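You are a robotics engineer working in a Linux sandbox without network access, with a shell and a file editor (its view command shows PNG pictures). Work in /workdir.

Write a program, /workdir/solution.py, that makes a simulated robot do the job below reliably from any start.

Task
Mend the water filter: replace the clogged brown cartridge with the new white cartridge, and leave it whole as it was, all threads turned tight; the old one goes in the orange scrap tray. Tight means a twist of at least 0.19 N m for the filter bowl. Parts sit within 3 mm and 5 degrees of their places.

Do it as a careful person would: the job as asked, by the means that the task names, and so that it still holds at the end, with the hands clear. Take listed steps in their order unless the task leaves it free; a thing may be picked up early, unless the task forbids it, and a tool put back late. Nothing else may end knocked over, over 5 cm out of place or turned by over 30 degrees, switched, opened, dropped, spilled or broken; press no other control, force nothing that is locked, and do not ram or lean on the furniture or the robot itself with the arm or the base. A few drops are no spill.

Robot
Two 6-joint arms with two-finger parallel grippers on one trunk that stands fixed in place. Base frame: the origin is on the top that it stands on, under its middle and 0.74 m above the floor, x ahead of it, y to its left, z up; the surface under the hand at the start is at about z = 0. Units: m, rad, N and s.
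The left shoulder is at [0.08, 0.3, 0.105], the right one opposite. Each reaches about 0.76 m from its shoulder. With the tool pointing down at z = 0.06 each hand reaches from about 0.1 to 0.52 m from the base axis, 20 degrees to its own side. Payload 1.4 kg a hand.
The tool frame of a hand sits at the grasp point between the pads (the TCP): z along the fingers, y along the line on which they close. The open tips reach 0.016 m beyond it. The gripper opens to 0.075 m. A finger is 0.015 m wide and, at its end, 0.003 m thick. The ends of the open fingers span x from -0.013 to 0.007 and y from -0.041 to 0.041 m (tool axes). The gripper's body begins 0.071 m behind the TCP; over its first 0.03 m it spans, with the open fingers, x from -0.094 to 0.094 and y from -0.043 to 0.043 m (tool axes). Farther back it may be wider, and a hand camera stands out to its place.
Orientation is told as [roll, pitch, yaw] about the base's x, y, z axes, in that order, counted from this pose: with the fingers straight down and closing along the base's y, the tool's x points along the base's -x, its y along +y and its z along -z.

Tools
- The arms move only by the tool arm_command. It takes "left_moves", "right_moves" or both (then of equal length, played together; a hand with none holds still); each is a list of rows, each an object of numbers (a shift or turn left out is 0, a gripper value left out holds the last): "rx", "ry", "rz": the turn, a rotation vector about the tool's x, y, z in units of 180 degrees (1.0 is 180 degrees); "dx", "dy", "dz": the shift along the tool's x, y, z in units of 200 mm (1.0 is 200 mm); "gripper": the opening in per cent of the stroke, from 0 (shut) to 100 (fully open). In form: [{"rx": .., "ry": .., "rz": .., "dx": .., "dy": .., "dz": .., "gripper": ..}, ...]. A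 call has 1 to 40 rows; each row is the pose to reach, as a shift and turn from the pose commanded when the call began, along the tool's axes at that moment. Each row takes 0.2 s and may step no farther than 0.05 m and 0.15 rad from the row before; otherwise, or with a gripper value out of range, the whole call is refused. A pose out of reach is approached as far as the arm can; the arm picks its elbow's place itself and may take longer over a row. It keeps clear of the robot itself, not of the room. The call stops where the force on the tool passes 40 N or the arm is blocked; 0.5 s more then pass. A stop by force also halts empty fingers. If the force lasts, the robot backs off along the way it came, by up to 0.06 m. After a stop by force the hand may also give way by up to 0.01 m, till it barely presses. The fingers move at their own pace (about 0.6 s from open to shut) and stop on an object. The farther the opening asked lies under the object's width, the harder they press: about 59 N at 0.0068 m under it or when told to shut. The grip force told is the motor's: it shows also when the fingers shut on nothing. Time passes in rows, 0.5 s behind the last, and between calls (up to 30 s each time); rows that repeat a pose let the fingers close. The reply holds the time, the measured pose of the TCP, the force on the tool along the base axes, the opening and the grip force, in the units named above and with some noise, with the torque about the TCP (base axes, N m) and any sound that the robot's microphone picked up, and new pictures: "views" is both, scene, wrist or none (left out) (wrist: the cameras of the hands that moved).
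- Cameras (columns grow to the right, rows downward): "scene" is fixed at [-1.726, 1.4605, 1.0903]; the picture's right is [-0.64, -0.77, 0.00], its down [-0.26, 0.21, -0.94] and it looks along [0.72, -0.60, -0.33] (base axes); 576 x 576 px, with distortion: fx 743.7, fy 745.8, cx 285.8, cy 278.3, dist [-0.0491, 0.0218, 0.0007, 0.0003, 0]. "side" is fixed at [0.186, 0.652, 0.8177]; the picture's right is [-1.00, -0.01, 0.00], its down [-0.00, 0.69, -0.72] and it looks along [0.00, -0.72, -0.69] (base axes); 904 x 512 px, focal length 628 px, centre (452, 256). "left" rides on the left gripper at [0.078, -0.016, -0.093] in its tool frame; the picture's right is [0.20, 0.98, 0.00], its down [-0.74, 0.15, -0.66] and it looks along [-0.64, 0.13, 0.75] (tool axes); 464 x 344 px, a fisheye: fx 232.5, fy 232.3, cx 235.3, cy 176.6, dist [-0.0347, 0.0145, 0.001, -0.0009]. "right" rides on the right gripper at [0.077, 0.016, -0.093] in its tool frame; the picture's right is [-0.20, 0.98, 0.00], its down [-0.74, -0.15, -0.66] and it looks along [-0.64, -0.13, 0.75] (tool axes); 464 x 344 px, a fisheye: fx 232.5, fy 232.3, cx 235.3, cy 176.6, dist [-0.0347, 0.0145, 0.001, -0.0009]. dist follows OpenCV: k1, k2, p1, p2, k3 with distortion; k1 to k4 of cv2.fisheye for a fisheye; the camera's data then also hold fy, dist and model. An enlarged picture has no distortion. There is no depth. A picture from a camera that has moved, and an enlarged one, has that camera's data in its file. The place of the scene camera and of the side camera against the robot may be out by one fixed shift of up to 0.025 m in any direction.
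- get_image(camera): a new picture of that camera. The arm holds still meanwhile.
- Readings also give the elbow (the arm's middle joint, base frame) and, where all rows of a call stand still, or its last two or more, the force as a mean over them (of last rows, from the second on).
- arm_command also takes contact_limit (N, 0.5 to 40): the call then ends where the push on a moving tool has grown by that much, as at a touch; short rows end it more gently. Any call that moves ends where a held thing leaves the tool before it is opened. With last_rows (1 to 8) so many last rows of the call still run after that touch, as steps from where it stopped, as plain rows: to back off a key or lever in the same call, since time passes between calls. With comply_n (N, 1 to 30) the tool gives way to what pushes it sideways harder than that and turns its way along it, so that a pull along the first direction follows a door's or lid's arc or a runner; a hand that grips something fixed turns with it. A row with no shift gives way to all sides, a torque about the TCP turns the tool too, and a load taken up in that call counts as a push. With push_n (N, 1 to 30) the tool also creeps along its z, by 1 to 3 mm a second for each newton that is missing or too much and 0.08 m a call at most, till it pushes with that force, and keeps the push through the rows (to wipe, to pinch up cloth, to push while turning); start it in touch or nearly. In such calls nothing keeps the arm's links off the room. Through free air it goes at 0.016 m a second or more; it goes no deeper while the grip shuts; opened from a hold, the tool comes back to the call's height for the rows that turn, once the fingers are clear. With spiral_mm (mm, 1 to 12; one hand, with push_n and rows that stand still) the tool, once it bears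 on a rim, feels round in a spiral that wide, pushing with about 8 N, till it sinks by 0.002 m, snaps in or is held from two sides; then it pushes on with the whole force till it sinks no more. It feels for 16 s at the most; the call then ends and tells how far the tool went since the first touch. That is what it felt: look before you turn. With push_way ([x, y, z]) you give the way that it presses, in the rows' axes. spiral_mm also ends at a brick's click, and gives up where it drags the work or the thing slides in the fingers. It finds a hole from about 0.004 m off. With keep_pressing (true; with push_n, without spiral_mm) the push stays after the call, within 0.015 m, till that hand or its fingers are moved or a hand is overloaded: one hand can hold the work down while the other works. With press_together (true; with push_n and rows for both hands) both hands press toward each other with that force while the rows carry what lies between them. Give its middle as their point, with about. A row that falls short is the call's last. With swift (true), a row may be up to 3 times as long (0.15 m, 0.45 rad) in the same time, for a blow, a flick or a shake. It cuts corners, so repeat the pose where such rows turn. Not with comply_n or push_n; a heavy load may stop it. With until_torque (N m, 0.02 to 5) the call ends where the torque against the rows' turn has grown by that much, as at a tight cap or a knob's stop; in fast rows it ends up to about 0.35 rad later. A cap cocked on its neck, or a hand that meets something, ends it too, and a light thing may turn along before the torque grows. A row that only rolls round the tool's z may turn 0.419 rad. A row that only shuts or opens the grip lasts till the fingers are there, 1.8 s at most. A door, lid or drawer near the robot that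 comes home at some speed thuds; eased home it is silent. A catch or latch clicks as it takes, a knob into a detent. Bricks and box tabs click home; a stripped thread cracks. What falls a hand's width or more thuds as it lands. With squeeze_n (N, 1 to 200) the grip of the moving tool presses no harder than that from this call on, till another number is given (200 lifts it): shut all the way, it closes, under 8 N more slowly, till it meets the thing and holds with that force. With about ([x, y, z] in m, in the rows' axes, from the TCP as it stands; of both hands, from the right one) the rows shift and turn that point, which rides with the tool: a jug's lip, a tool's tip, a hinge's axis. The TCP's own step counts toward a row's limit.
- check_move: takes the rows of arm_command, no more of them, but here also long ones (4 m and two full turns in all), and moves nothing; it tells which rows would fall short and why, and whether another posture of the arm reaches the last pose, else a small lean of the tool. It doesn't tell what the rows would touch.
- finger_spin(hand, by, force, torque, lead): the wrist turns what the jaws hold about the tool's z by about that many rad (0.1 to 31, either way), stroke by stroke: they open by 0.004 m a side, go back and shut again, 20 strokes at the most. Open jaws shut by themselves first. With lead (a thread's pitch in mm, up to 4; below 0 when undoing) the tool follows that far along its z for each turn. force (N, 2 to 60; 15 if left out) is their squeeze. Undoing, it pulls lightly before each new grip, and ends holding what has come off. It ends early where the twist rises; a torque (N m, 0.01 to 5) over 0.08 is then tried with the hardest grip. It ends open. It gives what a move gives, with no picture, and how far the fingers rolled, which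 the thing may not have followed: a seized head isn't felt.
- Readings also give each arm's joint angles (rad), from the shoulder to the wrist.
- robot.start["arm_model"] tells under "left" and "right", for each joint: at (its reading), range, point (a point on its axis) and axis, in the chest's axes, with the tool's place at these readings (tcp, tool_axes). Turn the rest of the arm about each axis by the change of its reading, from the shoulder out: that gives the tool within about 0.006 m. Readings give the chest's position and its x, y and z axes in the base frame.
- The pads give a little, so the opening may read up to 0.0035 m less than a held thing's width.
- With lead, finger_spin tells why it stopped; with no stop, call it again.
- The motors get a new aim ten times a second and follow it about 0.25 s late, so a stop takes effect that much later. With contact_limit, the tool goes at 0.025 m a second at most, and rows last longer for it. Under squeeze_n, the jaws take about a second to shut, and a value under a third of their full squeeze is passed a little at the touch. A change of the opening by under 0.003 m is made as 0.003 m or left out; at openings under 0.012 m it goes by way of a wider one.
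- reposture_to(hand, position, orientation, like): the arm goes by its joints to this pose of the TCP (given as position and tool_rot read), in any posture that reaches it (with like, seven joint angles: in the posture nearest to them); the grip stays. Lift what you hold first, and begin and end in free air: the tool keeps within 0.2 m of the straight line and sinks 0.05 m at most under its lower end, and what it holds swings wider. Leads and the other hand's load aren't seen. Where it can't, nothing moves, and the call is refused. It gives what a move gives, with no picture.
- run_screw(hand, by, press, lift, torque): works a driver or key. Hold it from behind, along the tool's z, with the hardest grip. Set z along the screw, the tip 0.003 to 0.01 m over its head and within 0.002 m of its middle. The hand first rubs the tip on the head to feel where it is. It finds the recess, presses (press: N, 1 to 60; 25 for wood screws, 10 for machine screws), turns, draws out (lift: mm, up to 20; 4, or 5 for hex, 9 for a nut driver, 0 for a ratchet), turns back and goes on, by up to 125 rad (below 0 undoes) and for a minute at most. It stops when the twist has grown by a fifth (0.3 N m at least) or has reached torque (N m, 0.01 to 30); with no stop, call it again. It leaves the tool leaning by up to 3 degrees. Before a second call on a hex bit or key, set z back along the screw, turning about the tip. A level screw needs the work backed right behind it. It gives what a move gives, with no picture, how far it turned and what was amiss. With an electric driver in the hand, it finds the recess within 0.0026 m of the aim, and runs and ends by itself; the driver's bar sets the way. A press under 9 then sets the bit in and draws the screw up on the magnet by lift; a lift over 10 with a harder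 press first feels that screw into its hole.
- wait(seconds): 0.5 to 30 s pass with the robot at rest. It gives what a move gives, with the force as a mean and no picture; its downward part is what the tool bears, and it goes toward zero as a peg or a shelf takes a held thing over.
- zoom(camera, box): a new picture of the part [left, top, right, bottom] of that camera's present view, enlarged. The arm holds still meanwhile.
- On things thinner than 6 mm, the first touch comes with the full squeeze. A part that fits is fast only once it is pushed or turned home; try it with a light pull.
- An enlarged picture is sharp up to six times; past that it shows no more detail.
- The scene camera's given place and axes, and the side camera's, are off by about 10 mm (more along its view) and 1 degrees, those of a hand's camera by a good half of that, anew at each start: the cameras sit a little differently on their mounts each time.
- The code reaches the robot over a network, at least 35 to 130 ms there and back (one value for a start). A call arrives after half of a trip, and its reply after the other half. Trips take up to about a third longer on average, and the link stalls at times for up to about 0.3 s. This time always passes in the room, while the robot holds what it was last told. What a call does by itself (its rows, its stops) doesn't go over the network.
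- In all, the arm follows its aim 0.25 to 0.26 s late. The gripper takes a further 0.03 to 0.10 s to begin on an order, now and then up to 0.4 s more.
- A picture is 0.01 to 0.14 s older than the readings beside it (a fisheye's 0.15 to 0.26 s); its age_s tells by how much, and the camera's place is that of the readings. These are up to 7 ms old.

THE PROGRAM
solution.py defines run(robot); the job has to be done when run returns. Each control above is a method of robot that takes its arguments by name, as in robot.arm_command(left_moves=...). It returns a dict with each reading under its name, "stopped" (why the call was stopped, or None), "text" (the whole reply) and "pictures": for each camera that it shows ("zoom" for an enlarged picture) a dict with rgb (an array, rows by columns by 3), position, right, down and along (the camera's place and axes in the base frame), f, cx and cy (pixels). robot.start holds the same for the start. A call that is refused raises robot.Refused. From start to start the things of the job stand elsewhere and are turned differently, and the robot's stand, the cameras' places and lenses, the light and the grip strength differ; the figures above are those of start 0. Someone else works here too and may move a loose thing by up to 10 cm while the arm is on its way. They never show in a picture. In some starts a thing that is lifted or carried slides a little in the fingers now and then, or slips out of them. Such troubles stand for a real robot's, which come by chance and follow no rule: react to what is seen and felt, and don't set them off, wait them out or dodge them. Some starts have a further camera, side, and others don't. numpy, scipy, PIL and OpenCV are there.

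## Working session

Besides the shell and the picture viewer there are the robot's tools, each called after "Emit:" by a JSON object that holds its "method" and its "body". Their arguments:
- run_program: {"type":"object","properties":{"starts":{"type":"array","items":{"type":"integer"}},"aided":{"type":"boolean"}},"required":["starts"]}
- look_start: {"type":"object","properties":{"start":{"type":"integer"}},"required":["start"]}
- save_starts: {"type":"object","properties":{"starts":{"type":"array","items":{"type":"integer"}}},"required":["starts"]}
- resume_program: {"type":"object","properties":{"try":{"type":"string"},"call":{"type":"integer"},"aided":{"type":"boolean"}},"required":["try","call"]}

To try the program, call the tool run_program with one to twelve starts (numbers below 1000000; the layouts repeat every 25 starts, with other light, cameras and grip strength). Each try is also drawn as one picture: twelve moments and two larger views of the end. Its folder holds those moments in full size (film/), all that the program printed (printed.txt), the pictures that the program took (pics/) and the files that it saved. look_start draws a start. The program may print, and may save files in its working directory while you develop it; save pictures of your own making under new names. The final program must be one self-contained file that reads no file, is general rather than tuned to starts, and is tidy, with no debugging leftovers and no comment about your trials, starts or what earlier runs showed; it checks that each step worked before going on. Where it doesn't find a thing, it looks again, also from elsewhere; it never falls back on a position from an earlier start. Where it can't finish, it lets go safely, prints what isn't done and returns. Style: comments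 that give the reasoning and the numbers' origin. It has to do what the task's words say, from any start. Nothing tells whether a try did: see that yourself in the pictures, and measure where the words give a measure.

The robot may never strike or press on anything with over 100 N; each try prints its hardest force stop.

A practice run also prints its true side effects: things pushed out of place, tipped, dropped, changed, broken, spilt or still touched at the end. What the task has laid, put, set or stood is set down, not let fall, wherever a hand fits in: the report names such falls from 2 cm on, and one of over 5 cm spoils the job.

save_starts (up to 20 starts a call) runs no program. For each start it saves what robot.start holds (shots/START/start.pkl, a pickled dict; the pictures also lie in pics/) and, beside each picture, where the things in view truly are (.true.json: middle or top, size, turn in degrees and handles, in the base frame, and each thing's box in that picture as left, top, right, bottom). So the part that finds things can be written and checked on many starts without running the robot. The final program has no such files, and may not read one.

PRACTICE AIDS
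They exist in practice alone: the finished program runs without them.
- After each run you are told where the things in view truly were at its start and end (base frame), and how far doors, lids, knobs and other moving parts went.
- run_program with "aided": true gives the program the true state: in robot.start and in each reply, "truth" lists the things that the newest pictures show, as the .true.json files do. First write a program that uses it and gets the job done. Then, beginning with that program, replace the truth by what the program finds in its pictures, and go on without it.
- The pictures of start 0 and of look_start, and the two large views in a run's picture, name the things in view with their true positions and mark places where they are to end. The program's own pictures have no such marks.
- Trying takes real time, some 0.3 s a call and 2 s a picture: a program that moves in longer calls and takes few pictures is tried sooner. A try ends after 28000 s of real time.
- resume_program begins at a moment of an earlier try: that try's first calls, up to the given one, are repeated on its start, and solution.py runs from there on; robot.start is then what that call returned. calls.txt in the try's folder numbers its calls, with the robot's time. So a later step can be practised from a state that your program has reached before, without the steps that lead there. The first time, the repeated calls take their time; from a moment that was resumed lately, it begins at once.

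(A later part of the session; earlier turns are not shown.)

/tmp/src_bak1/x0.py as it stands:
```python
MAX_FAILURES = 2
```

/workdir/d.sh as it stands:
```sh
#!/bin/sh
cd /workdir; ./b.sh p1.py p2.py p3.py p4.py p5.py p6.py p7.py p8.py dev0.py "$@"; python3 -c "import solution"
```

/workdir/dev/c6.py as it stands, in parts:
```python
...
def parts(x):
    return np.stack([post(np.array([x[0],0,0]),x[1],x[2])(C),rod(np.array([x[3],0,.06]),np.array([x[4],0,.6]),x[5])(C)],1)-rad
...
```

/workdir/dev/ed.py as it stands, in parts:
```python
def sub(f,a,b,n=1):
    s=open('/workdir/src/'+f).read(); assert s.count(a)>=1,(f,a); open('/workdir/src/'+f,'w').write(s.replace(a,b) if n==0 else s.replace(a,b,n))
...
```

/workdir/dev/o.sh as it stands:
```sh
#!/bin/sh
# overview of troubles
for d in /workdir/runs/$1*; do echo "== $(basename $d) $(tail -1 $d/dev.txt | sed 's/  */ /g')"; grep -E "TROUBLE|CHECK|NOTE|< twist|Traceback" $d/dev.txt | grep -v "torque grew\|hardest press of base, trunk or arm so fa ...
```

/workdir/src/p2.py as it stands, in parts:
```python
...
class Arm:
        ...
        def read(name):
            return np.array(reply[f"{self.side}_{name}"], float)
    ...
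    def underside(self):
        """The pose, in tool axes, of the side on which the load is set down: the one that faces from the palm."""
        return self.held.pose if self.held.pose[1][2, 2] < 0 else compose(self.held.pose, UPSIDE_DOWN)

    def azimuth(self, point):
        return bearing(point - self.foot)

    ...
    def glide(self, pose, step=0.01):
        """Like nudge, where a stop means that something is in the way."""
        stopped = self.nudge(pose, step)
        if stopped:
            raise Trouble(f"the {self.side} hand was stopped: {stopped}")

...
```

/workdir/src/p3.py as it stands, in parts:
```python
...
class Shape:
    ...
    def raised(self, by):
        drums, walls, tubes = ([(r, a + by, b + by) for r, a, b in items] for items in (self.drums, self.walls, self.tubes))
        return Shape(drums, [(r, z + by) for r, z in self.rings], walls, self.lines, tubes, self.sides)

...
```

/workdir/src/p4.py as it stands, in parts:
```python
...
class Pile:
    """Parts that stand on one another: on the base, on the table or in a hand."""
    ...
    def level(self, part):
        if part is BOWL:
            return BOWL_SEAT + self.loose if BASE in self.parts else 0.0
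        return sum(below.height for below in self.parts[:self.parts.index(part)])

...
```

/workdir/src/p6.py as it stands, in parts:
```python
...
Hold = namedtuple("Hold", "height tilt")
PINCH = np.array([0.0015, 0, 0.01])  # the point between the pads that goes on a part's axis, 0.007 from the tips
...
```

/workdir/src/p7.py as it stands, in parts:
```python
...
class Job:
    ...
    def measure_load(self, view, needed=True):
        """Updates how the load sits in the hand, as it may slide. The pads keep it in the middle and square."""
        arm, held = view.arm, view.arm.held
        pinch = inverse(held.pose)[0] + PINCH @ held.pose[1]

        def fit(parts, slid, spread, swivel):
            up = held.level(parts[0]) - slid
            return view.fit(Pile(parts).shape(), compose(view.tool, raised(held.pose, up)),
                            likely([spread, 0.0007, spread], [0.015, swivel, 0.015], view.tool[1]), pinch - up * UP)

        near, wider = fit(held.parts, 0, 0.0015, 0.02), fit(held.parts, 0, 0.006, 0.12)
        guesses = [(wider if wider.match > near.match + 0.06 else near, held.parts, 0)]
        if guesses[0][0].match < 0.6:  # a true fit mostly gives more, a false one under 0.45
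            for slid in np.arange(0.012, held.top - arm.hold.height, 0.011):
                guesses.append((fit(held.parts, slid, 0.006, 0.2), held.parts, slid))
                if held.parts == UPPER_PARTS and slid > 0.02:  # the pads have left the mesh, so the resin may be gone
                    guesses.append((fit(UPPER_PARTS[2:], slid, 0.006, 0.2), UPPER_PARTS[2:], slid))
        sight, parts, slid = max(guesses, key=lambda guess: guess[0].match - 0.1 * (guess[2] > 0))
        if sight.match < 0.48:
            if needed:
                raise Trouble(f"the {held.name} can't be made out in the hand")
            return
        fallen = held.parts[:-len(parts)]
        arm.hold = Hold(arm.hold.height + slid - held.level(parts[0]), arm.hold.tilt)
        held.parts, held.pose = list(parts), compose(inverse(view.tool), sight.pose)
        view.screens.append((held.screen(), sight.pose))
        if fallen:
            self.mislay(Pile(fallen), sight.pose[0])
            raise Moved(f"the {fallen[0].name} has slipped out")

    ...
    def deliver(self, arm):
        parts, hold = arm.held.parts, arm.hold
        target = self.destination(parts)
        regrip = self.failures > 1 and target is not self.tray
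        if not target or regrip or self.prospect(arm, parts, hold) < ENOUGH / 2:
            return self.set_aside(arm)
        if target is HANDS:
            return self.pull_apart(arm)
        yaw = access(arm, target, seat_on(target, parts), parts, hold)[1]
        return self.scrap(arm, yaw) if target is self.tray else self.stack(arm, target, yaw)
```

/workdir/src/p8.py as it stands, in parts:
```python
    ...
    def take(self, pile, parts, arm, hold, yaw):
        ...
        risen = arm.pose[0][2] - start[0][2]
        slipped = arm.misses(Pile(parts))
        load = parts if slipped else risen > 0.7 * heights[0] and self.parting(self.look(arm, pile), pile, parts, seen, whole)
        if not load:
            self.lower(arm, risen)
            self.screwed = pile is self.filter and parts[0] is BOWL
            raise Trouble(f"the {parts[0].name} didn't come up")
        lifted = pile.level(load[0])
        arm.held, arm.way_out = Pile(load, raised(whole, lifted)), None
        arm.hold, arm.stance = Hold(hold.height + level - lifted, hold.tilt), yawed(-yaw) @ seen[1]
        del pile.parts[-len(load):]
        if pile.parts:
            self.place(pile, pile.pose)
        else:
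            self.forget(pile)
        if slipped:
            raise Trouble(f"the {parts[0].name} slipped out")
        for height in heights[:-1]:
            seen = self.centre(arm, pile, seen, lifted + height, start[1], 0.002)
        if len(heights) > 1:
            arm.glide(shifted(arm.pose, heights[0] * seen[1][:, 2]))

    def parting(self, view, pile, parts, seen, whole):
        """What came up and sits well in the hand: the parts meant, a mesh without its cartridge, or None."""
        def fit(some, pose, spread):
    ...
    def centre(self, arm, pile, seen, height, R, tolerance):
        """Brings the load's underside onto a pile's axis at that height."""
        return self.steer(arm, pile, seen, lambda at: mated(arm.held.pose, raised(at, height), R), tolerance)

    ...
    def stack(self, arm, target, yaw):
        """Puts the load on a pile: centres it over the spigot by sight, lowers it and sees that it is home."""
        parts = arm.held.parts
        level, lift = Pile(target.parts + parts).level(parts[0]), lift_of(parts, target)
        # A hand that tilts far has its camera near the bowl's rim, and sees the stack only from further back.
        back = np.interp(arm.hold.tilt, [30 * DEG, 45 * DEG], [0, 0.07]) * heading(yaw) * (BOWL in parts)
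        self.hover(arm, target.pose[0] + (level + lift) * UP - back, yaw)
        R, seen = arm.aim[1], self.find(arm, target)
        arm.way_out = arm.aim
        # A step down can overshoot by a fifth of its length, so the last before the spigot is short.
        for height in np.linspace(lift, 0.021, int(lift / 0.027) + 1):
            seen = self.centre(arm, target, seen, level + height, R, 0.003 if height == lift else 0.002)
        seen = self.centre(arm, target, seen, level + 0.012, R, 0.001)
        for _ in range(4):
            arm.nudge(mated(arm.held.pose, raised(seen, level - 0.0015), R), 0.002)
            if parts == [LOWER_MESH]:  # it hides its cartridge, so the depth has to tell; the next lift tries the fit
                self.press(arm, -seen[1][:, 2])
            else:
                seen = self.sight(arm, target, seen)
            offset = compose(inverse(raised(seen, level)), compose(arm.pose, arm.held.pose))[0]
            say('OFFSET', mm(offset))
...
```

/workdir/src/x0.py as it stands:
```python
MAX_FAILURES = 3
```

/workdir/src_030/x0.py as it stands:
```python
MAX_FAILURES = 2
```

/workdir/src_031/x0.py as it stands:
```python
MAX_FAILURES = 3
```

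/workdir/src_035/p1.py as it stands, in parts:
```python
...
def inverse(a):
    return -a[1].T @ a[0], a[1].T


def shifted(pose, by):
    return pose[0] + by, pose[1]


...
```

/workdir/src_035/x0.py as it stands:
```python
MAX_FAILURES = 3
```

View /workdir/pics/m.png

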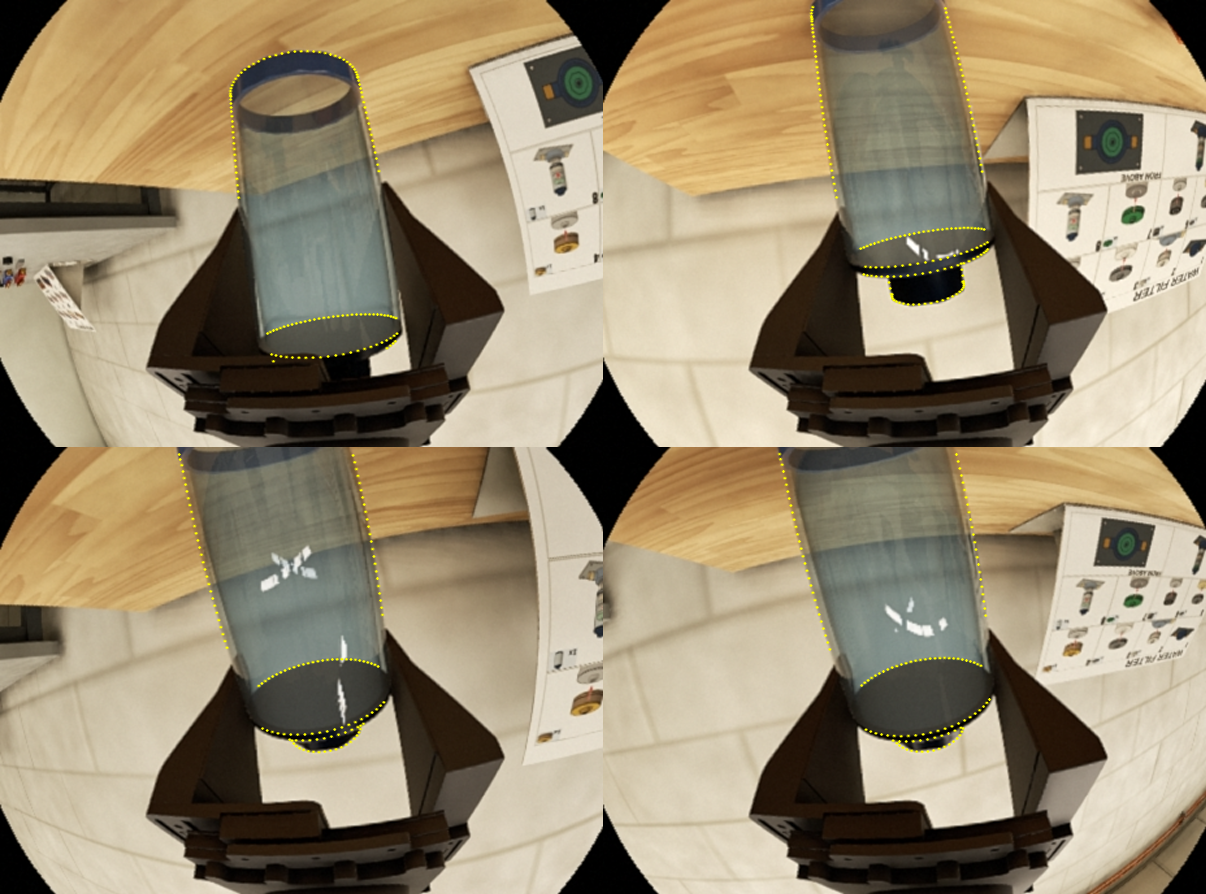

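```bash
cd /workdir; cat > /tmp/e6.py <<'EOF'
exec(open('/workdir/dev/ed.py').read())
sub('p7.py','''        arm.hold = Hold(arm.hold.height + slid - held.level(parts[0]), arm.hold.tilt)
''','')
sub('p7.py','held.top - arm.hold.height, 0.011','held.top - pinch[2], 0.011')
sub('p7.py','''        arm, held = view.arm, view.arm.held
        pinch = inverse(held.pose)[0] + PINCH @ held.pose[1]
''','''        held = view.arm.held
        pinch = (PINCH - held.pose[0]) @ held.pose[1]
''')
sub('p7.py','''        sight, parts, slid = max(guesses''','''        sight, parts, _ = max(guesses''')
sub('p7.py','''        regrip = self.failures > 1 and target is not self.tray
''','''        regrip = (self.failures > 1 or arm.slide() > 0.015) and target is not self.tray
''')
sub('p2.py','''    def azimuth(self, point):''','''    def slide(self):
        """How far the load has slid down since it was taken."""
        p, R = self.underside()
        return (PINCH - p) @ R[:, 2] - self.hold.height

    def azimuth(self, point):''')
sub('p8.py','''arm.held, arm.way_out = Pile(load, raised(whole, lifted)), None''','''arm.held, arm.way_out = Pile(load, raised(whole, lifted)), shifted(start, lift * seen[1][:, 2])''')
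sub('p8.py','''            arm.glide(shifted(arm.pose, heights[0] * seen[1][:, 2]))

''','''            arm.glide(shifted(arm.pose, heights[0] * seen[1][:, 2]))
        arm.way_out = None

''')
sub('p8.py','''        arm.way_out = arm.aim
        # A step down can overshoot by a fifth of its length, so the last before the spigot is short.
        for height in np.linspace(lift, 0.021, int(lift / 0.027) + 1):
            seen = self.centre(arm, target, seen, level + height, R, 0.003 if height == lift else 0.002)
''','''        seen, arm.way_out = self.centre(arm, target, seen, level + lift, R, 0.003), arm.aim
        # A step down can overshoot by a fifth of its length, so the last before the spigot is short.
        for height in np.linspace(lift, 0.021, int(lift / 0.027) + 1)[1:]:
            seen = self.centre(arm, target, seen, level + height, R, 0.002)
''')
EOF
python3 /tmp/e6.py; time sh dev/all.sh 25
```

```text
25 OK 517 245 13 moved white(0.15,-0.33); l bowl t52; (0.29,0.05); l resin t30; (0.41,0.16); r white t-15; (0.10,0.11); r brown t10; (0.18,-0.00); l brown t10; r white t25; l resin t30; l bowl t52; l tight -90
26 OK 417 213 8 moved white(0.19,-0.14); r bowl t37; (0.52,-0.45); r resin t30; (0.57,-0.28); r brown t10; r white t10; r resin t30; r bowl t45; r tight -90
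27 OK 421 215 13 moved white(0.33,-0.02); r bowl t37; (0.57,-0.26); r resin t30; (0.24,-0.17); r brown t10; r white t10; r resin t30; r bowl t37; r tight -90
28 OK 516 288 11 moved scrap(0.31,-0.06); r bowl t60; (0.46,-0.14); r resin t42; (0.38,-0.34); l white t36; (0.18,0.47); l brown t10; l white t10; r resin t42; r bowl t52; r tight -45
29 OK 491 276 5 moved scrap(0.32,-0.21); r bowl t45; (0.27,-0.40); r resin t30; (0.46,-0.34); l brown t10; l white t10; r resin t30; r bowl t45; r tight -45
30 OK 472 227 31 moved scrap(0.13,-0.09); r bowl t45; (0.27,-0.31); r resin t30; (0.43,-0.34); l white t25; (0.32,0.42); l brown t10; l white t10; r resin t30; r bowl t45; r tight -90
31 OK 496 287 8 moved white(0.04,-0.13); l bowl t37; (0.27,0.25); l resin t30; (0.35,0.39); l white t25; (0.32,-0.00); l brown t10; l white t10; l resin t30; l bowl t37; l tight -45
32 OK 513 292 12 moved scrap(0.20,-0.39); l bowl t37; (0.27,0.22); l resin t30; (0.43,0.22); r white t10; (0.18,0.11); l brown t10; l white t10; l resin t30; l bowl t37; l tight -45
33 OK 486 276 6 moved white(0.13,-0.10); r bowl t45; (0.46,-0.14); r resin t30; (0.41,-0.37); l brown t10; l white t10; r resin t30; r bowl t45; r tight -45
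34 OK 511 288 12 moved white(0.01,0.11); r bowl t60; (0.41,-0.03); r resin t42; (0.43,-0.20); l white t25; (0.18,0.44); l brown t10; l white t10; r resin t42; r bowl t52; r tight -45
35 OK 494 277 14 moved scrap(0.22,-0.23); r bowl t45; (0.41,-0.31); r resin t30; (0.49,-0.42); l brown t10; l white t10; r resin t30; r bowl t45; r tight -45
36 OK 518 288 11 moved white(0.05,0.10); r bowl t45; (0.27,-0.28); r resin t30; (0.43,-0.31); r white t10; (0.29,0.05); l brown t10; l white t10; r resin t30; r bowl t45; r tight -45
37 OK 459 216 9 moved scrap(0.29,-0.10); r bowl t45; (0.38,-0.31); r resin t30; (0.49,-0.42); l brown t10; l white t36; r resin t30; r bowl t45; r tight -90
38 OK 469 225 11 moved white(0.04,-0.12); l bowl t37; (0.32,0.36); l resin t30; (0.46,0.42); r white t25; (0.27,0.16); l brown t10; l white t10; l resin t30; l bowl t37; l tight -90
39 OK 557 306 12 moved white(0.23,-0.32); l bowl t52; (0.27,0.14); l resin t30; (0.43,0.19); r white t25; (0.15,0.02); r brown t10; (0.10,0.11); l brown t10; r white t10; l resin t30; l bowl t52; l tight -45
40 OK 511 289 8 moved white(0.04,0.11); r bowl t45; (0.38,-0.14); r resin t30; (0.38,-0.31); l white t25; (0.21,0.42); l brown t10; l white t10; r resin t30; r bowl t45; r tight -45
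41 OK 507 291 7 moved white(0.04,-0.11); l bowl t37; (0.27,0.14); l resin t30; (0.41,0.22); r white t25; (0.29,-0.03); l brown t10; l white t10; l resin t30; l bowl t37; l tight -45
42 OK 543 293 23 moved scrap(0.32,-0.43); l bowl t37; (0.29,0.30); l resin t30; (0.46,0.30); r white t0; (0.15,0.11); l brown t10; r white t10; l resin t30; l bowl t37; l tight -45
43 OK 512 288 40 moved white(0.03,-0.13); l bowl t37; (0.24,0.42); l resin t30; (0.41,0.44); l white t25; (0.21,0.19); l brown t10; l white t10; l resin t30; l bowl t37; l tight -45
44 OK 500 277 26 moved white(0.11,0.07); r bowl t60; (0.35,-0.28); r resin t42; (0.35,-0.45); l brown t10; l white t10; r resin t42; r bowl t52; r tight -45
45 OK 496 275 11 moved white(0.13,0.04); r bowl t60; (0.46,-0.12); r resin t42; (0.41,-0.31); l brown t10; r white t36; r resin t42; r bowl t52; r tight -45
46 OK 511 288 9 moved scrap(0.22,-0.11); r bowl t45; (0.41,-0.12); r resin t30; (0.38,-0.31); l white t25; (0.21,0.39); l brown t10; l white t10; r resin t30; r bowl t45; r tight -45
47 OK 506 277 13 moved scrap(0.20,-0.18); r bowl t60; (0.46,-0.17); r resin t42; (0.43,-0.34); l brown t10; r white t36; r resin t42; r bowl t52; r tight -45
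48 OK 514 289 8 moved white(0.08,-0.13); r bowl t45; (0.46,-0.23); r resin t30; (0.38,-0.40); l white t25; (0.24,0.36); l brown t10; l white t10; r resin t30; r bowl t45; r tight -45
49 OK 443 215 8 moved white(0.15,-0.06); r bowl t45; (0.41,-0.12); r resin t30; (0.38,-0.31); l brown t10; l white t10; r resin t30; r bowl t45; r tight -90
real	2m56.062s
user	5m26.259s
sys	0m0.421s
```

```bash
cd /workdir; cp -r src src_036; ./d.sh x0.py
```

```text
(no output)
```

Emit:
{"method": "run_program", "body": {"starts": [150,151,152,154,156,158,160,162,164,168,170,171], "aided": true}}

```text
start 150: the program ran to its end; ended at 1102 s after 951 calls; force stops 0; side effects: none; picture: runs/036_start150/film.png
truly, at the start (base frame, m): white cartridge middle [0.204, -0.325, 0.016], turned 175.0 degrees; mesh screen middle [0.165, -0.17, 0.076], turned -90.0 degrees; resin cartridge middle [0.165, -0.17, 0.093], turned -90.0 degrees; mesh screen middle [0.165, -0.17, 0.111], turned -90.0 degrees; carbon cartridge middle [0.165, -0.17, 0.128], turned -90.0 degrees; top strainer middle [0.165, -0.17, 0.146], turned -90.0 degrees; filter bowl middle [0.165, -0.17, 0.107], turned -90.0 degrees; clogged brown cartridge middle [0.165, -0.17, 0.058], turned -90.0 degrees; orange scrap tray top [0.141, -0.47, 0.004], turned -70.0 degrees; filter leaflet middle [0.425, -0.291, 0.133], turned -81.0 degrees; orange scrap tray middle [0.141, -0.47, 0.014], turned -70.0 degrees
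truly, at the end (base frame, m): white cartridge middle [0.165, -0.169, 0.058], turned -96.0 degrees; mesh screen middle [0.165, -0.169, 0.076], turned 168.0 degrees; resin cartridge middle [0.166, -0.169, 0.093], turned -88.0 degrees; mesh screen middle [0.166, -0.169, 0.111], turned -88.0 degrees; carbon cartridge middle [0.166, -0.168, 0.128], turned -85.0 degrees; top strainer middle [0.166, -0.168, 0.146], turned -85.0 degrees; filter bowl middle [0.165, -0.17, 0.107], turned -66.0 degrees; clogged brown cartridge middle [0.137, -0.468, 0.02], turned -10.0 degrees; orange scrap tray top [0.141, -0.47, 0.004], turned -70.0 degrees; filter leaflet middle [0.425, -0.291, 0.133], turned -81.0 degrees; orange scrap tray middle [0.141, -0.47, 0.014], turned -70.0 degrees
The filter is whole and tight. The brown cartridge is in the tray.

start 151: the program ran to its end; ended at 830 s after 615 calls; force stops 0; side effects: none; picture: runs/036_start151/film.png
truly, at the start (base frame, m): white cartridge middle [0.218, -0.14, 0.016], turned -98.0 degrees; mesh screen middle [0.4, -0.279, 0.076], turned 135.0 degrees; resin cartridge middle [0.4, -0.279, 0.093], turned 135.0 degrees; mesh screen middle [0.4, -0.279, 0.111], turned 135.0 degrees; carbon cartridge middle [0.4, -0.279, 0.128], turned 135.0 degrees; top strainer middle [0.4, -0.279, 0.146], turned 135.0 degrees; filter bowl middle [0.4, -0.279, 0.107], turned 135.0 degrees; clogged brown cartridge middle [0.4, -0.279, 0.058], turned 135.0 degrees; orange scrap tray top [0.38, -0.028, 0.004], turned -41.0 degrees; filter leaflet middle [0.243, -0.589, 0.133], turned 131.0 degrees; orange scrap tray middle [0.38, -0.028, 0.014], turned -41.0 degrees
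truly, at the end (base frame, m): white cartridge middle [0.399, -0.279, 0.058], turned -138.0 degrees; mesh screen middle [0.399, -0.28, 0.076], turned 137.0 degrees; resin cartridge middle [0.398, -0.28, 0.093], turned 129.0 degrees; mesh screen middle [0.398, -0.28, 0.111], turned 129.0 degrees; carbon cartridge middle [0.398, -0.28, 0.128], turned 133.0 degrees; top strainer middle [0.398, -0.28, 0.146], turned 133.0 degrees; filter bowl middle [0.4, -0.279, 0.107], turned -62.0 degrees; clogged brown cartridge middle [0.378, -0.027, 0.02], turned -178.0 degrees; orange scrap tray top [0.38, -0.028, 0.004], turned -41.0 degrees; filter leaflet middle [0.243, -0.589, 0.133], turned 131.0 degrees
The filter is whole and tight. The brown cartridge is in the tray.

start 152: the program ran to its end; ended at 788 s after 566 calls; force stops 0; side effects: none; picture: runs/036_start152/film.png
truly, at the start (base frame, m): white cartridge middle [0.351, -0.107, 0.016], turned -36.0 degrees; mesh screen middle [0.4, -0.279, 0.076], turned 135.0 degrees; resin cartridge middle [0.4, -0.279, 0.093], turned 135.0 degrees; mesh screen middle [0.4, -0.279, 0.111], turned 135.0 degrees; carbon cartridge middle [0.4, -0.279, 0.128], turned 135.0 degrees; top strainer middle [0.4, -0.279, 0.146], turned 135.0 degrees; filter bowl middle [0.4, -0.279, 0.107], turned 135.0 degrees; clogged brown cartridge middle [0.4, -0.279, 0.058], turned 135.0 degrees; orange scrap tray top [0.161, -0.018, 0.004], turned 130.0 degrees; filter leaflet middle [0.307, -0.521, 0.133], turned 154.0 degrees; orange scrap tray middle [0.161, -0.018, 0.014], turned 130.0 degrees
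truly, at the end (base frame, m): 
Planning anew: the scrap tray stands 0.031 m from where it was seen.
The filter is whole and tight. The brown cartridge is in the tray.

start 154: the program ran to its end; ended at 939 s after 728 calls; force stops 0; side effects: none; picture: runs/036_start154/film.png
truly, at the start (base frame, m): white cartridge middle [0.139, -0.047, 0.016], turned 175.0 degrees; mesh screen middle [0.165, 0.13, 0.076], turned -90.0 degrees; resin cartridge middle [0.165, 0.13, 0.093], turned -90.0 degrees; mesh screen middle [0.165, 0.13, 0.111], turned -90.0 degrees; carbon cartridge middle [0.165, 0.13, 0.128], turned -90.0 degrees; top strainer middle [0.165, 0.13, 0.146], turned -90.0 degrees; filter bowl middle [0.165, 0.13, 0.107], turned -90.0 degrees; clogged brown cartridge middle [0.165, 0.13, 0.058], turned -90.0 degrees; orange scrap tray top [0.274, -0.156, 0.004], turned -119.0 degrees; filter leaflet middle [0.489, 0.22, 0.133], turned -89.0 degrees; orange scrap tray middle [0.274, -0.156, 0.014], turned -119.0 degrees
truly, at the end (base frame, m): white cartridge middle [0.165, 0.131, 0.058], turned -168.0 degrees; mesh screen middle [0.166, 0.131, 0.076], turned -91.0 degrees; resin cartridge middle [0.165, 0.131, 0.093], turned -91.0 degrees; mesh screen middle [0.165, 0.131, 0.111], turned -91.0 degrees; carbon cartridge middle [0.165, 0.131, 0.128], turned -91.0 degrees; top strainer middle [0.165, 0.131, 0.146], turned -91.0 degrees; filter bowl middle [0.165, 0.13, 0.107], turned -36.0 degrees; clogged brown cartridge middle [0.276, -0.152, 0.02], turned 64.0 degrees; orange scrap tray top [0.274, -0.156, 0.004], turned -119.0 degrees; filter leaflet middle [0.489, 0.22, 0.133], turned -89.0 degrees; orange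 scrap tray middle [0.274, -0.156, 0.014], turned -119.0 degrees
The filter is whole and tight. The brown cartridge is in the tray.

start 156: the program ran to its end; ended at 872 s after 607 calls; force stops 0; side effects: none; picture: runs/036_start156/film.png
truly, at the start (base frame, m): white cartridge middle [0.07, -0.084, 0.016], turned 20.0 degrees; mesh screen middle [0.165, 0.03, 0.076], turned -90.0 degrees; resin cartridge middle [0.165, 0.03, 0.093], turned -90.0 degrees; mesh screen middle [0.165, 0.03, 0.111], turned -90.0 degrees; carbon cartridge middle [0.165, 0.03, 0.128], turned -90.0 degrees; top strainer middle [0.165, 0.03, 0.146], turned -90.0 degrees; filter bowl middle [0.165, 0.03, 0.107], turned -90.0 degrees; clogged brown cartridge middle [0.165, 0.03, 0.058], turned -90.0 degrees; orange scrap tray top [0.249, -0.182, 0.004], turned 90.0 degrees; orange scrap tray middle [0.249, -0.182, 0.014], turned 90.0 degrees; filter leaflet middle [0.503, -0.001, 0.133], turned -94.0 degrees
truly, at the end (base frame, m): white cartridge middle [0.165, 0.029, 0.058], turned -31.0 degrees; mesh screen middle [0.164, 0.029, 0.076], turned -79.0 degrees; resin cartridge middle [0.164, 0.029, 0.093], turned -99.0 degrees; mesh screen middle [0.165, 0.029, 0.111], turned -99.0 degrees; carbon cartridge middle [0.165, 0.029, 0.128], turned -98.0 degrees; top strainer middle [0.165, 0.029, 0.146], turned -98.0 degrees; filter bowl middle [0.165, 0.03, 0.107], turned 169.0 degrees; clogged brown cartridge middle [0.248, -0.183, 0.02], turned 47.0 degrees; orange scrap tray top [0.249, -0.182, 0.004], turned 90.0 degrees; orange scrap tray middle [0.249, -0.182, 0.014], turned 90.0 degrees
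Trying again: the left hand stays 0.0025 m off its place at the white cartridge.
The filter is whole and tight. The brown cartridge is in the tray.

start 158: the program ran to its end; ended at 854 s after 614 calls; force stops 0; side effects: none; picture: runs/036_start158/film.png
truly, at the start (base frame, m): white cartridge middle [0.151, -0.113, 0.016], turned -131.0 degrees; mesh screen middle [0.165, 0.13, 0.076], turned -90.0 degrees; resin cartridge middle [0.165, 0.13, 0.093], turned -90.0 degrees; mesh screen middle [0.165, 0.13, 0.111], turned -90.0 degrees; carbon cartridge middle [0.165, 0.13, 0.128], turned -90.0 degrees; top strainer middle [0.165, 0.13, 0.146], turned -90.0 degrees; filter bowl middle [0.165, 0.13, 0.107], turned -90.0 degrees; clogged brown cartridge middle [0.165, 0.13, 0.058], turned -90.0 degrees; orange scrap tray top [0.282, -0.196, 0.004], turned -75.0 degrees; filter leaflet middle [0.463, 0.232, 0.133], turned -85.0 degrees; orange scrap tray middle [0.282, -0.196, 0.014], turned -75.0 degrees
truly, at the end (base frame, m): white cartridge middle [0.165, 0.129, 0.058], turned -120.0 degrees; mesh screen middle [0.164, 0.13, 0.076], turned -99.0 degrees; resin cartridge middle [0.165, 0.129, 0.093], turned -89.0 degrees; mesh screen middle [0.165, 0.129, 0.111], turned -89.0 degrees; carbon cartridge middle [0.164, 0.129, 0.128], turned -90.0 degrees; top strainer middle [0.164, 0.129, 0.146], turned -90.0 degrees; filter bowl middle [0.165, 0.13, 0.107], turned 17.0 degrees; clogged brown cartridge middle [0.282, -0.194, 0.02], turned 57.0 degrees; orange scrap tray top [0.282, -0.196, 0.004], turned -75.0 degrees; filter leaflet middle [0.463, 0.232, 0.133], turned -85.0 degrees; orange scrap tray middle [0.282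, -0.196, 0.014], turned -75.0 degrees
The filter is whole and tight. The brown cartridge is in the tray.

start 160: the program ran to its end; ended at 959 s after 797 calls; force stops 0; side effects: none; picture: runs/036_start160/film.png
truly, at the start (base frame, m): white cartridge middle [0.133, -0.06, 0.016], turned 57.0 degrees; mesh screen middle [0.165, 0.13, 0.076], turned -90.0 degrees; resin cartridge middle [0.165, 0.13, 0.093], turned -90.0 degrees; mesh screen middle [0.165, 0.13, 0.111], turned -90.0 degrees; carbon cartridge middle [0.165, 0.13, 0.128], turned -90.0 degrees; top strainer middle [0.165, 0.13, 0.146], turned -90.0 degrees; filter bowl middle [0.165, 0.13, 0.107], turned -90.0 degrees; clogged brown cartridge middle [0.165, 0.13, 0.058], turned -90.0 degrees; orange scrap tray middle [0.203, -0.193, 0.014], turned -99.0 degrees; filter leaflet middle [0.419, 0.067, 0.133], turned -85.0 degrees
truly, at the end (base frame, m): white cartridge middle [0.165, 0.129, 0.058], turned 76.0 degrees; mesh screen middle [0.165, 0.13, 0.076], turned -90.0 degrees; resin cartridge middle [0.165, 0.13, 0.093], turned -71.0 degrees; mesh screen middle [0.164, 0.13, 0.111], turned -71.0 degrees; carbon cartridge middle [0.164, 0.13, 0.128], turned -63.0 degrees; top strainer middle [0.164, 0.13, 0.146], turned -63.0 degrees; filter bowl middle [0.165, 0.13, 0.107], turned 77.0 degrees; clogged brown cartridge middle [0.202, -0.193, 0.02], turned 37.0 degrees; orange scrap tray middle [0.203, -0.193, 0.014], turned -99.0 degrees
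The filter is whole and tight. The brown cartridge is in the tray.

start 162: the program ran to its end; ended at 890 s after 642 calls; force stops 0; side effects: none; picture: runs/036_start162/film.png
truly, at the start (base frame, m): white cartridge middle [0.097, -0.019, 0.016], turned 41.0 degrees; mesh screen middle [0.165, 0.13, 0.076], turned -90.0 degrees; resin cartridge middle [0.165, 0.13, 0.093], turned -90.0 degrees; mesh screen middle [0.165, 0.13, 0.111], turned -90.0 degrees; carbon cartridge middle [0.165, 0.13, 0.128], turned -90.0 degrees; top strainer middle [0.165, 0.13, 0.146], turned -90.0 degrees; filter bowl middle [0.165, 0.13, 0.107], turned -90.0 degrees; clogged brown cartridge middle [0.165, 0.13, 0.058], turned -90.0 degrees; orange scrap tray top [0.289, -0.13, 0.004], turned -75.0 degrees; filter leaflet middle [0.511, 0.112, 0.133], turned -90.0 degrees; orange scrap tray middle [0.289, -0.13, 0.014], turned -75.0 degrees
truly, at the end (base frame, m): white cartridge middle [0.165, 0.129, 0.058], turned 174.0 degrees; mesh screen middle [0.166, 0.129, 0.076], turned 131.0 degrees; resin cartridge middle [0.166, 0.128, 0.093], turned -75.0 degrees; mesh screen middle [0.166, 0.128, 0.111], turned -75.0 degrees; carbon cartridge middle [0.166, 0.128, 0.128], turned -75.0 degrees; top strainer middle [0.166, 0.128, 0.146], turned -75.0 degrees; filter bowl middle [0.165, 0.13, 0.107], turned -1.0 degrees; clogged brown cartridge middle [0.289, -0.134, 0.02], turned 53.0 degrees; orange scrap tray top [0.289, -0.13, 0.004], turned -75.0 degrees
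The filter is whole and tight. The brown cartridge is in the tray.

start 164: the program ran to its end; ended at 811 s after 659 calls; force stops 0; side effects: none; picture: runs/036_start164/film.png
truly, at the start (base frame, m): white cartridge middle [0.233, -0.359, 0.016], turned 84.0 degrees; mesh screen middle [0.165, -0.17, 0.076], turned -90.0 degrees; resin cartridge middle [0.165, -0.17, 0.093], turned -90.0 degrees; mesh screen middle [0.165, -0.17, 0.111], turned -90.0 degrees; carbon cartridge middle [0.165, -0.17, 0.128], turned -90.0 degrees; top strainer middle [0.165, -0.17, 0.146], turned -90.0 degrees; filter bowl middle [0.165, -0.17, 0.107], turned -90.0 degrees; clogged brown cartridge middle [0.165, -0.17, 0.058], turned -90.0 degrees; orange scrap tray top [0.083, -0.521, 0.004], turned -91.0 degrees; filter leaflet middle [0.42, -0.194, 0.133], turned -78.0 degrees; orange scrap tray middle [0.083, -0.521, 0.014], turned -91.0 degrees
truly, at the end (base frame, m): 
Trying again: the filter can't be made out.
Trying again: the filter can't be made out.
Trying again: the filter can't be made out.
Not done, since the filter can't be made out: the bowl isn't tight.

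start 168: the program ran to its end; ended at 961 s after 730 calls; force stops 0; side effects: none; picture: runs/036_start168/film.png
truly, at the start (base frame, m): white cartridge middle [0.0, -0.151, 0.016], turned 143.0 degrees; mesh screen middle [0.165, 0.03, 0.076], turned -90.0 degrees; resin cartridge middle [0.165, 0.03, 0.093], turned -90.0 degrees; mesh screen middle [0.165, 0.03, 0.111], turned -90.0 degrees; carbon cartridge middle [0.165, 0.03, 0.128], turned -90.0 degrees; top strainer middle [0.165, 0.03, 0.146], turned -90.0 degrees; filter bowl middle [0.165, 0.03, 0.107], turned -90.0 degrees; clogged brown cartridge middle [0.165, 0.03, 0.058], turned -90.0 degrees; orange scrap tray top [0.259, -0.26, 0.004], turned -57.0 degrees; orange scrap tray middle [0.259, -0.26, 0.014], turned -57.0 degrees; filter leaflet middle [0.424, 0.112, 0.133], turned -74.0 degrees
truly, at the end (base frame, m): 
The filter is whole and tight. The brown cartridge is in the tray.

start 170: the program ran to its end; ended at 1022 s after 859 calls; force stops 0; side effects: none; picture: runs/036_start170/film.png
truly, at the start (base frame, m): white cartridge middle [0.07, 0.098, 0.016], turned -46.0 degrees; mesh screen middle [0.165, 0.23, 0.076], turned -90.0 degrees; resin cartridge middle [0.165, 0.229, 0.093], turned -91.0 degrees; mesh screen middle [0.166, 0.229, 0.111], turned -91.0 degrees; carbon cartridge middle [0.166, 0.228, 0.128], turned -94.0 degrees; top strainer middle [0.166, 0.229, 0.146], turned -93.0 degrees; filter bowl middle [0.165, 0.23, 0.107], turned -87.0 degrees; clogged brown cartridge middle [0.165, 0.23, 0.058], turned -90.0 degrees; filter leaflet middle [0.41, 0.329, 0.133], turned -87.0 degrees; orange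 scrap tray middle [0.224, -0.088, 0.014], turned -78.0 degrees
truly, at the end (base frame, m): 
The filter is whole and tight. The brown cartridge is in the tray.

start 171: the program ran to its end; ended at 1009 s after 850 calls; force stops 0; side effects: none; picture: runs/036_start171/film.png
truly, at the start (base frame, m): white cartridge middle [0.003, 0.109, 0.016], turned 177.0 degrees; mesh screen middle [0.165, 0.13, 0.076], turned -90.0 degrees; resin cartridge middle [0.165, 0.13, 0.093], turned -90.0 degrees; mesh screen middle [0.165, 0.13, 0.111], turned -90.0 degrees; carbon cartridge middle [0.165, 0.13, 0.128], turned -90.0 degrees; top strainer middle [0.165, 0.13, 0.146], turned -90.0 degrees; filter bowl middle [0.165, 0.13, 0.107], turned -90.0 degrees; clogged brown cartridge middle [0.165, 0.13, 0.058], turned -90.0 degrees; filter leaflet middle [0.44, 0.24, 0.133], turned -90.0 degrees; orange scrap tray middle [0.17, -0.137, 0.014], turned -108.0 degrees
truly, at the end (base frame, m): white cartridge middle [0.165, 0.129, 0.058], turned -140.0 degrees; mesh screen middle [0.165, 0.129, 0.076], turned -95.0 degrees; resin cartridge middle [0.165, 0.128, 0.093], turned -91.0 degrees; mesh screen middle [0.165, 0.128, 0.111], turned -91.0 degrees; carbon cartridge middle [0.166, 0.128, 0.128], turned -93.0 degrees; top strainer middle [0.166, 0.128, 0.146], turned -93.0 degrees; filter bowl middle [0.165, 0.13, 0.107], turned -85.0 degrees; clogged brown cartridge middle [0.173, -0.132, 0.02], turned 77.0 degrees; filter leaflet middle [0.44, 0.24, 0.133], turned -90.0 degrees
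Trying again: the left hand was stopped on its way down: stopped in row 1 (left hand): the held thing left the tool; the commanded pose is now the measured one.
Planning anew: the filter stands 0.026 m from where it was seen.
Planning anew: the filter stands 0.027 m from where it was seen.
Planning anew: the filter was lost from sight.
The filter is whole and tight. The brown cartridge is in the tray.
```

```bash
cd /workdir; sh dev/o.sh 036 200 14 | grep -v "head pan"; grep -n "STEP" runs/036_start164/dev.txt | tail -8
```

```text
== 036_start150  951 1102.1 END real 1228 cpu 54
 946 1091.3 < twist 0.4877
== 036_start151  615 829.6 END real 931 cpu 42
 610 821.9 < twist 0.5541
== 036_start152  566 787.5 END real 900 cpu 35
 288 424.3 ! TROUBLE the scrap tray stands 0.031 m from where it was seen
 561 780.1 < twist 0.5649
== 036_start154  728 939.3 END real 1038 cpu 36
 723 928.9 < twist 0.5717
== 036_start156  607 871.5 END real 970 cpu 39
 339 481.3 ! TROUBLE the left hand stays 0.0025 m off its place at the white cartridge
 602 860.7 < twist 0.6210
== 036_start158  614 853.7 END real 989 cpu 38
 609 842.8 < twist 0.4237
== 036_start160  797 958.5 END real 1064 cpu 45
 792 948.4 < twist 0.5147
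== 036_start162  642 889.9 END real 1058 cpu 41
 637 879.6 < twist 0.6215
== 036_start164  659 810.7 END real 929 cpu 49
 645 792.8 ! TROUBLE the filter can't be made out
 649 797.7 ! TROUBLE the filter can't be made out
 653 800.9 ! TROUBLE the filter can't be made out
 657 803.5 ! TROUBLE the filter can't be made out
== 036_start168  730 960.9 END real 1105 cpu 63
 725 951.8 < twist 0.4283
== 036_start170  859 1022.4 END real 1136 cpu 46
 854 1010.7 < twist 0.7126
== 036_start171  850 1009.2 END real 1140 cpu 44
 354 448.2 NOTE stopped in row 1 (left hand): the held thing left the tool; the commanded pose is now the measured one ['stopped in row 1 (left hand): the held thing left the tool; the commanded pose 
 354 448.2 ! TROUBLE the left hand was stopped on its way down: stopped in row 1 (left hand): the held thing left the tool; the commanded pose is now the measured one
 381 488.4 ! TROUBLE the filter stands 0.026 m from where it was seen
 545 647.0 ! TROUBLE the filter stands 0.027 m from where it was seen
 607 699.0 ! TROUBLE the filter was lost from sight
 845 998.6 < twist 0.7235
773: 538  676.9  STEP ['bas', 'bow', 'res+upp+car+str'] [None, 'whi+low']
805: 553  691.5  STEP ['bas+whi+low', 'bow', 'res+upp+car+str'] [None, None]
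836: 579  719.0  STEP ['bas+whi+low', 'bow'] ['res+upp+car+str', None]
868: 594  739.3  STEP ['bas+whi+low+res+upp+car+str', 'bow'] [None, None]
892: 612  762.0  STEP ['bas+whi+low+res+upp+car+str'] ['bow', None]
972: 645  792.8  STEP ['bas+whi+low+res+upp+car+str+bow'] [None, None]
979: 649  797.7  STEP ['bas+whi+low+res+upp+car+str+bow'] [None, None]
986: 653  800.9  STEP ['bas+whi+low+res+upp+car+str+bow'] [None, None]
```

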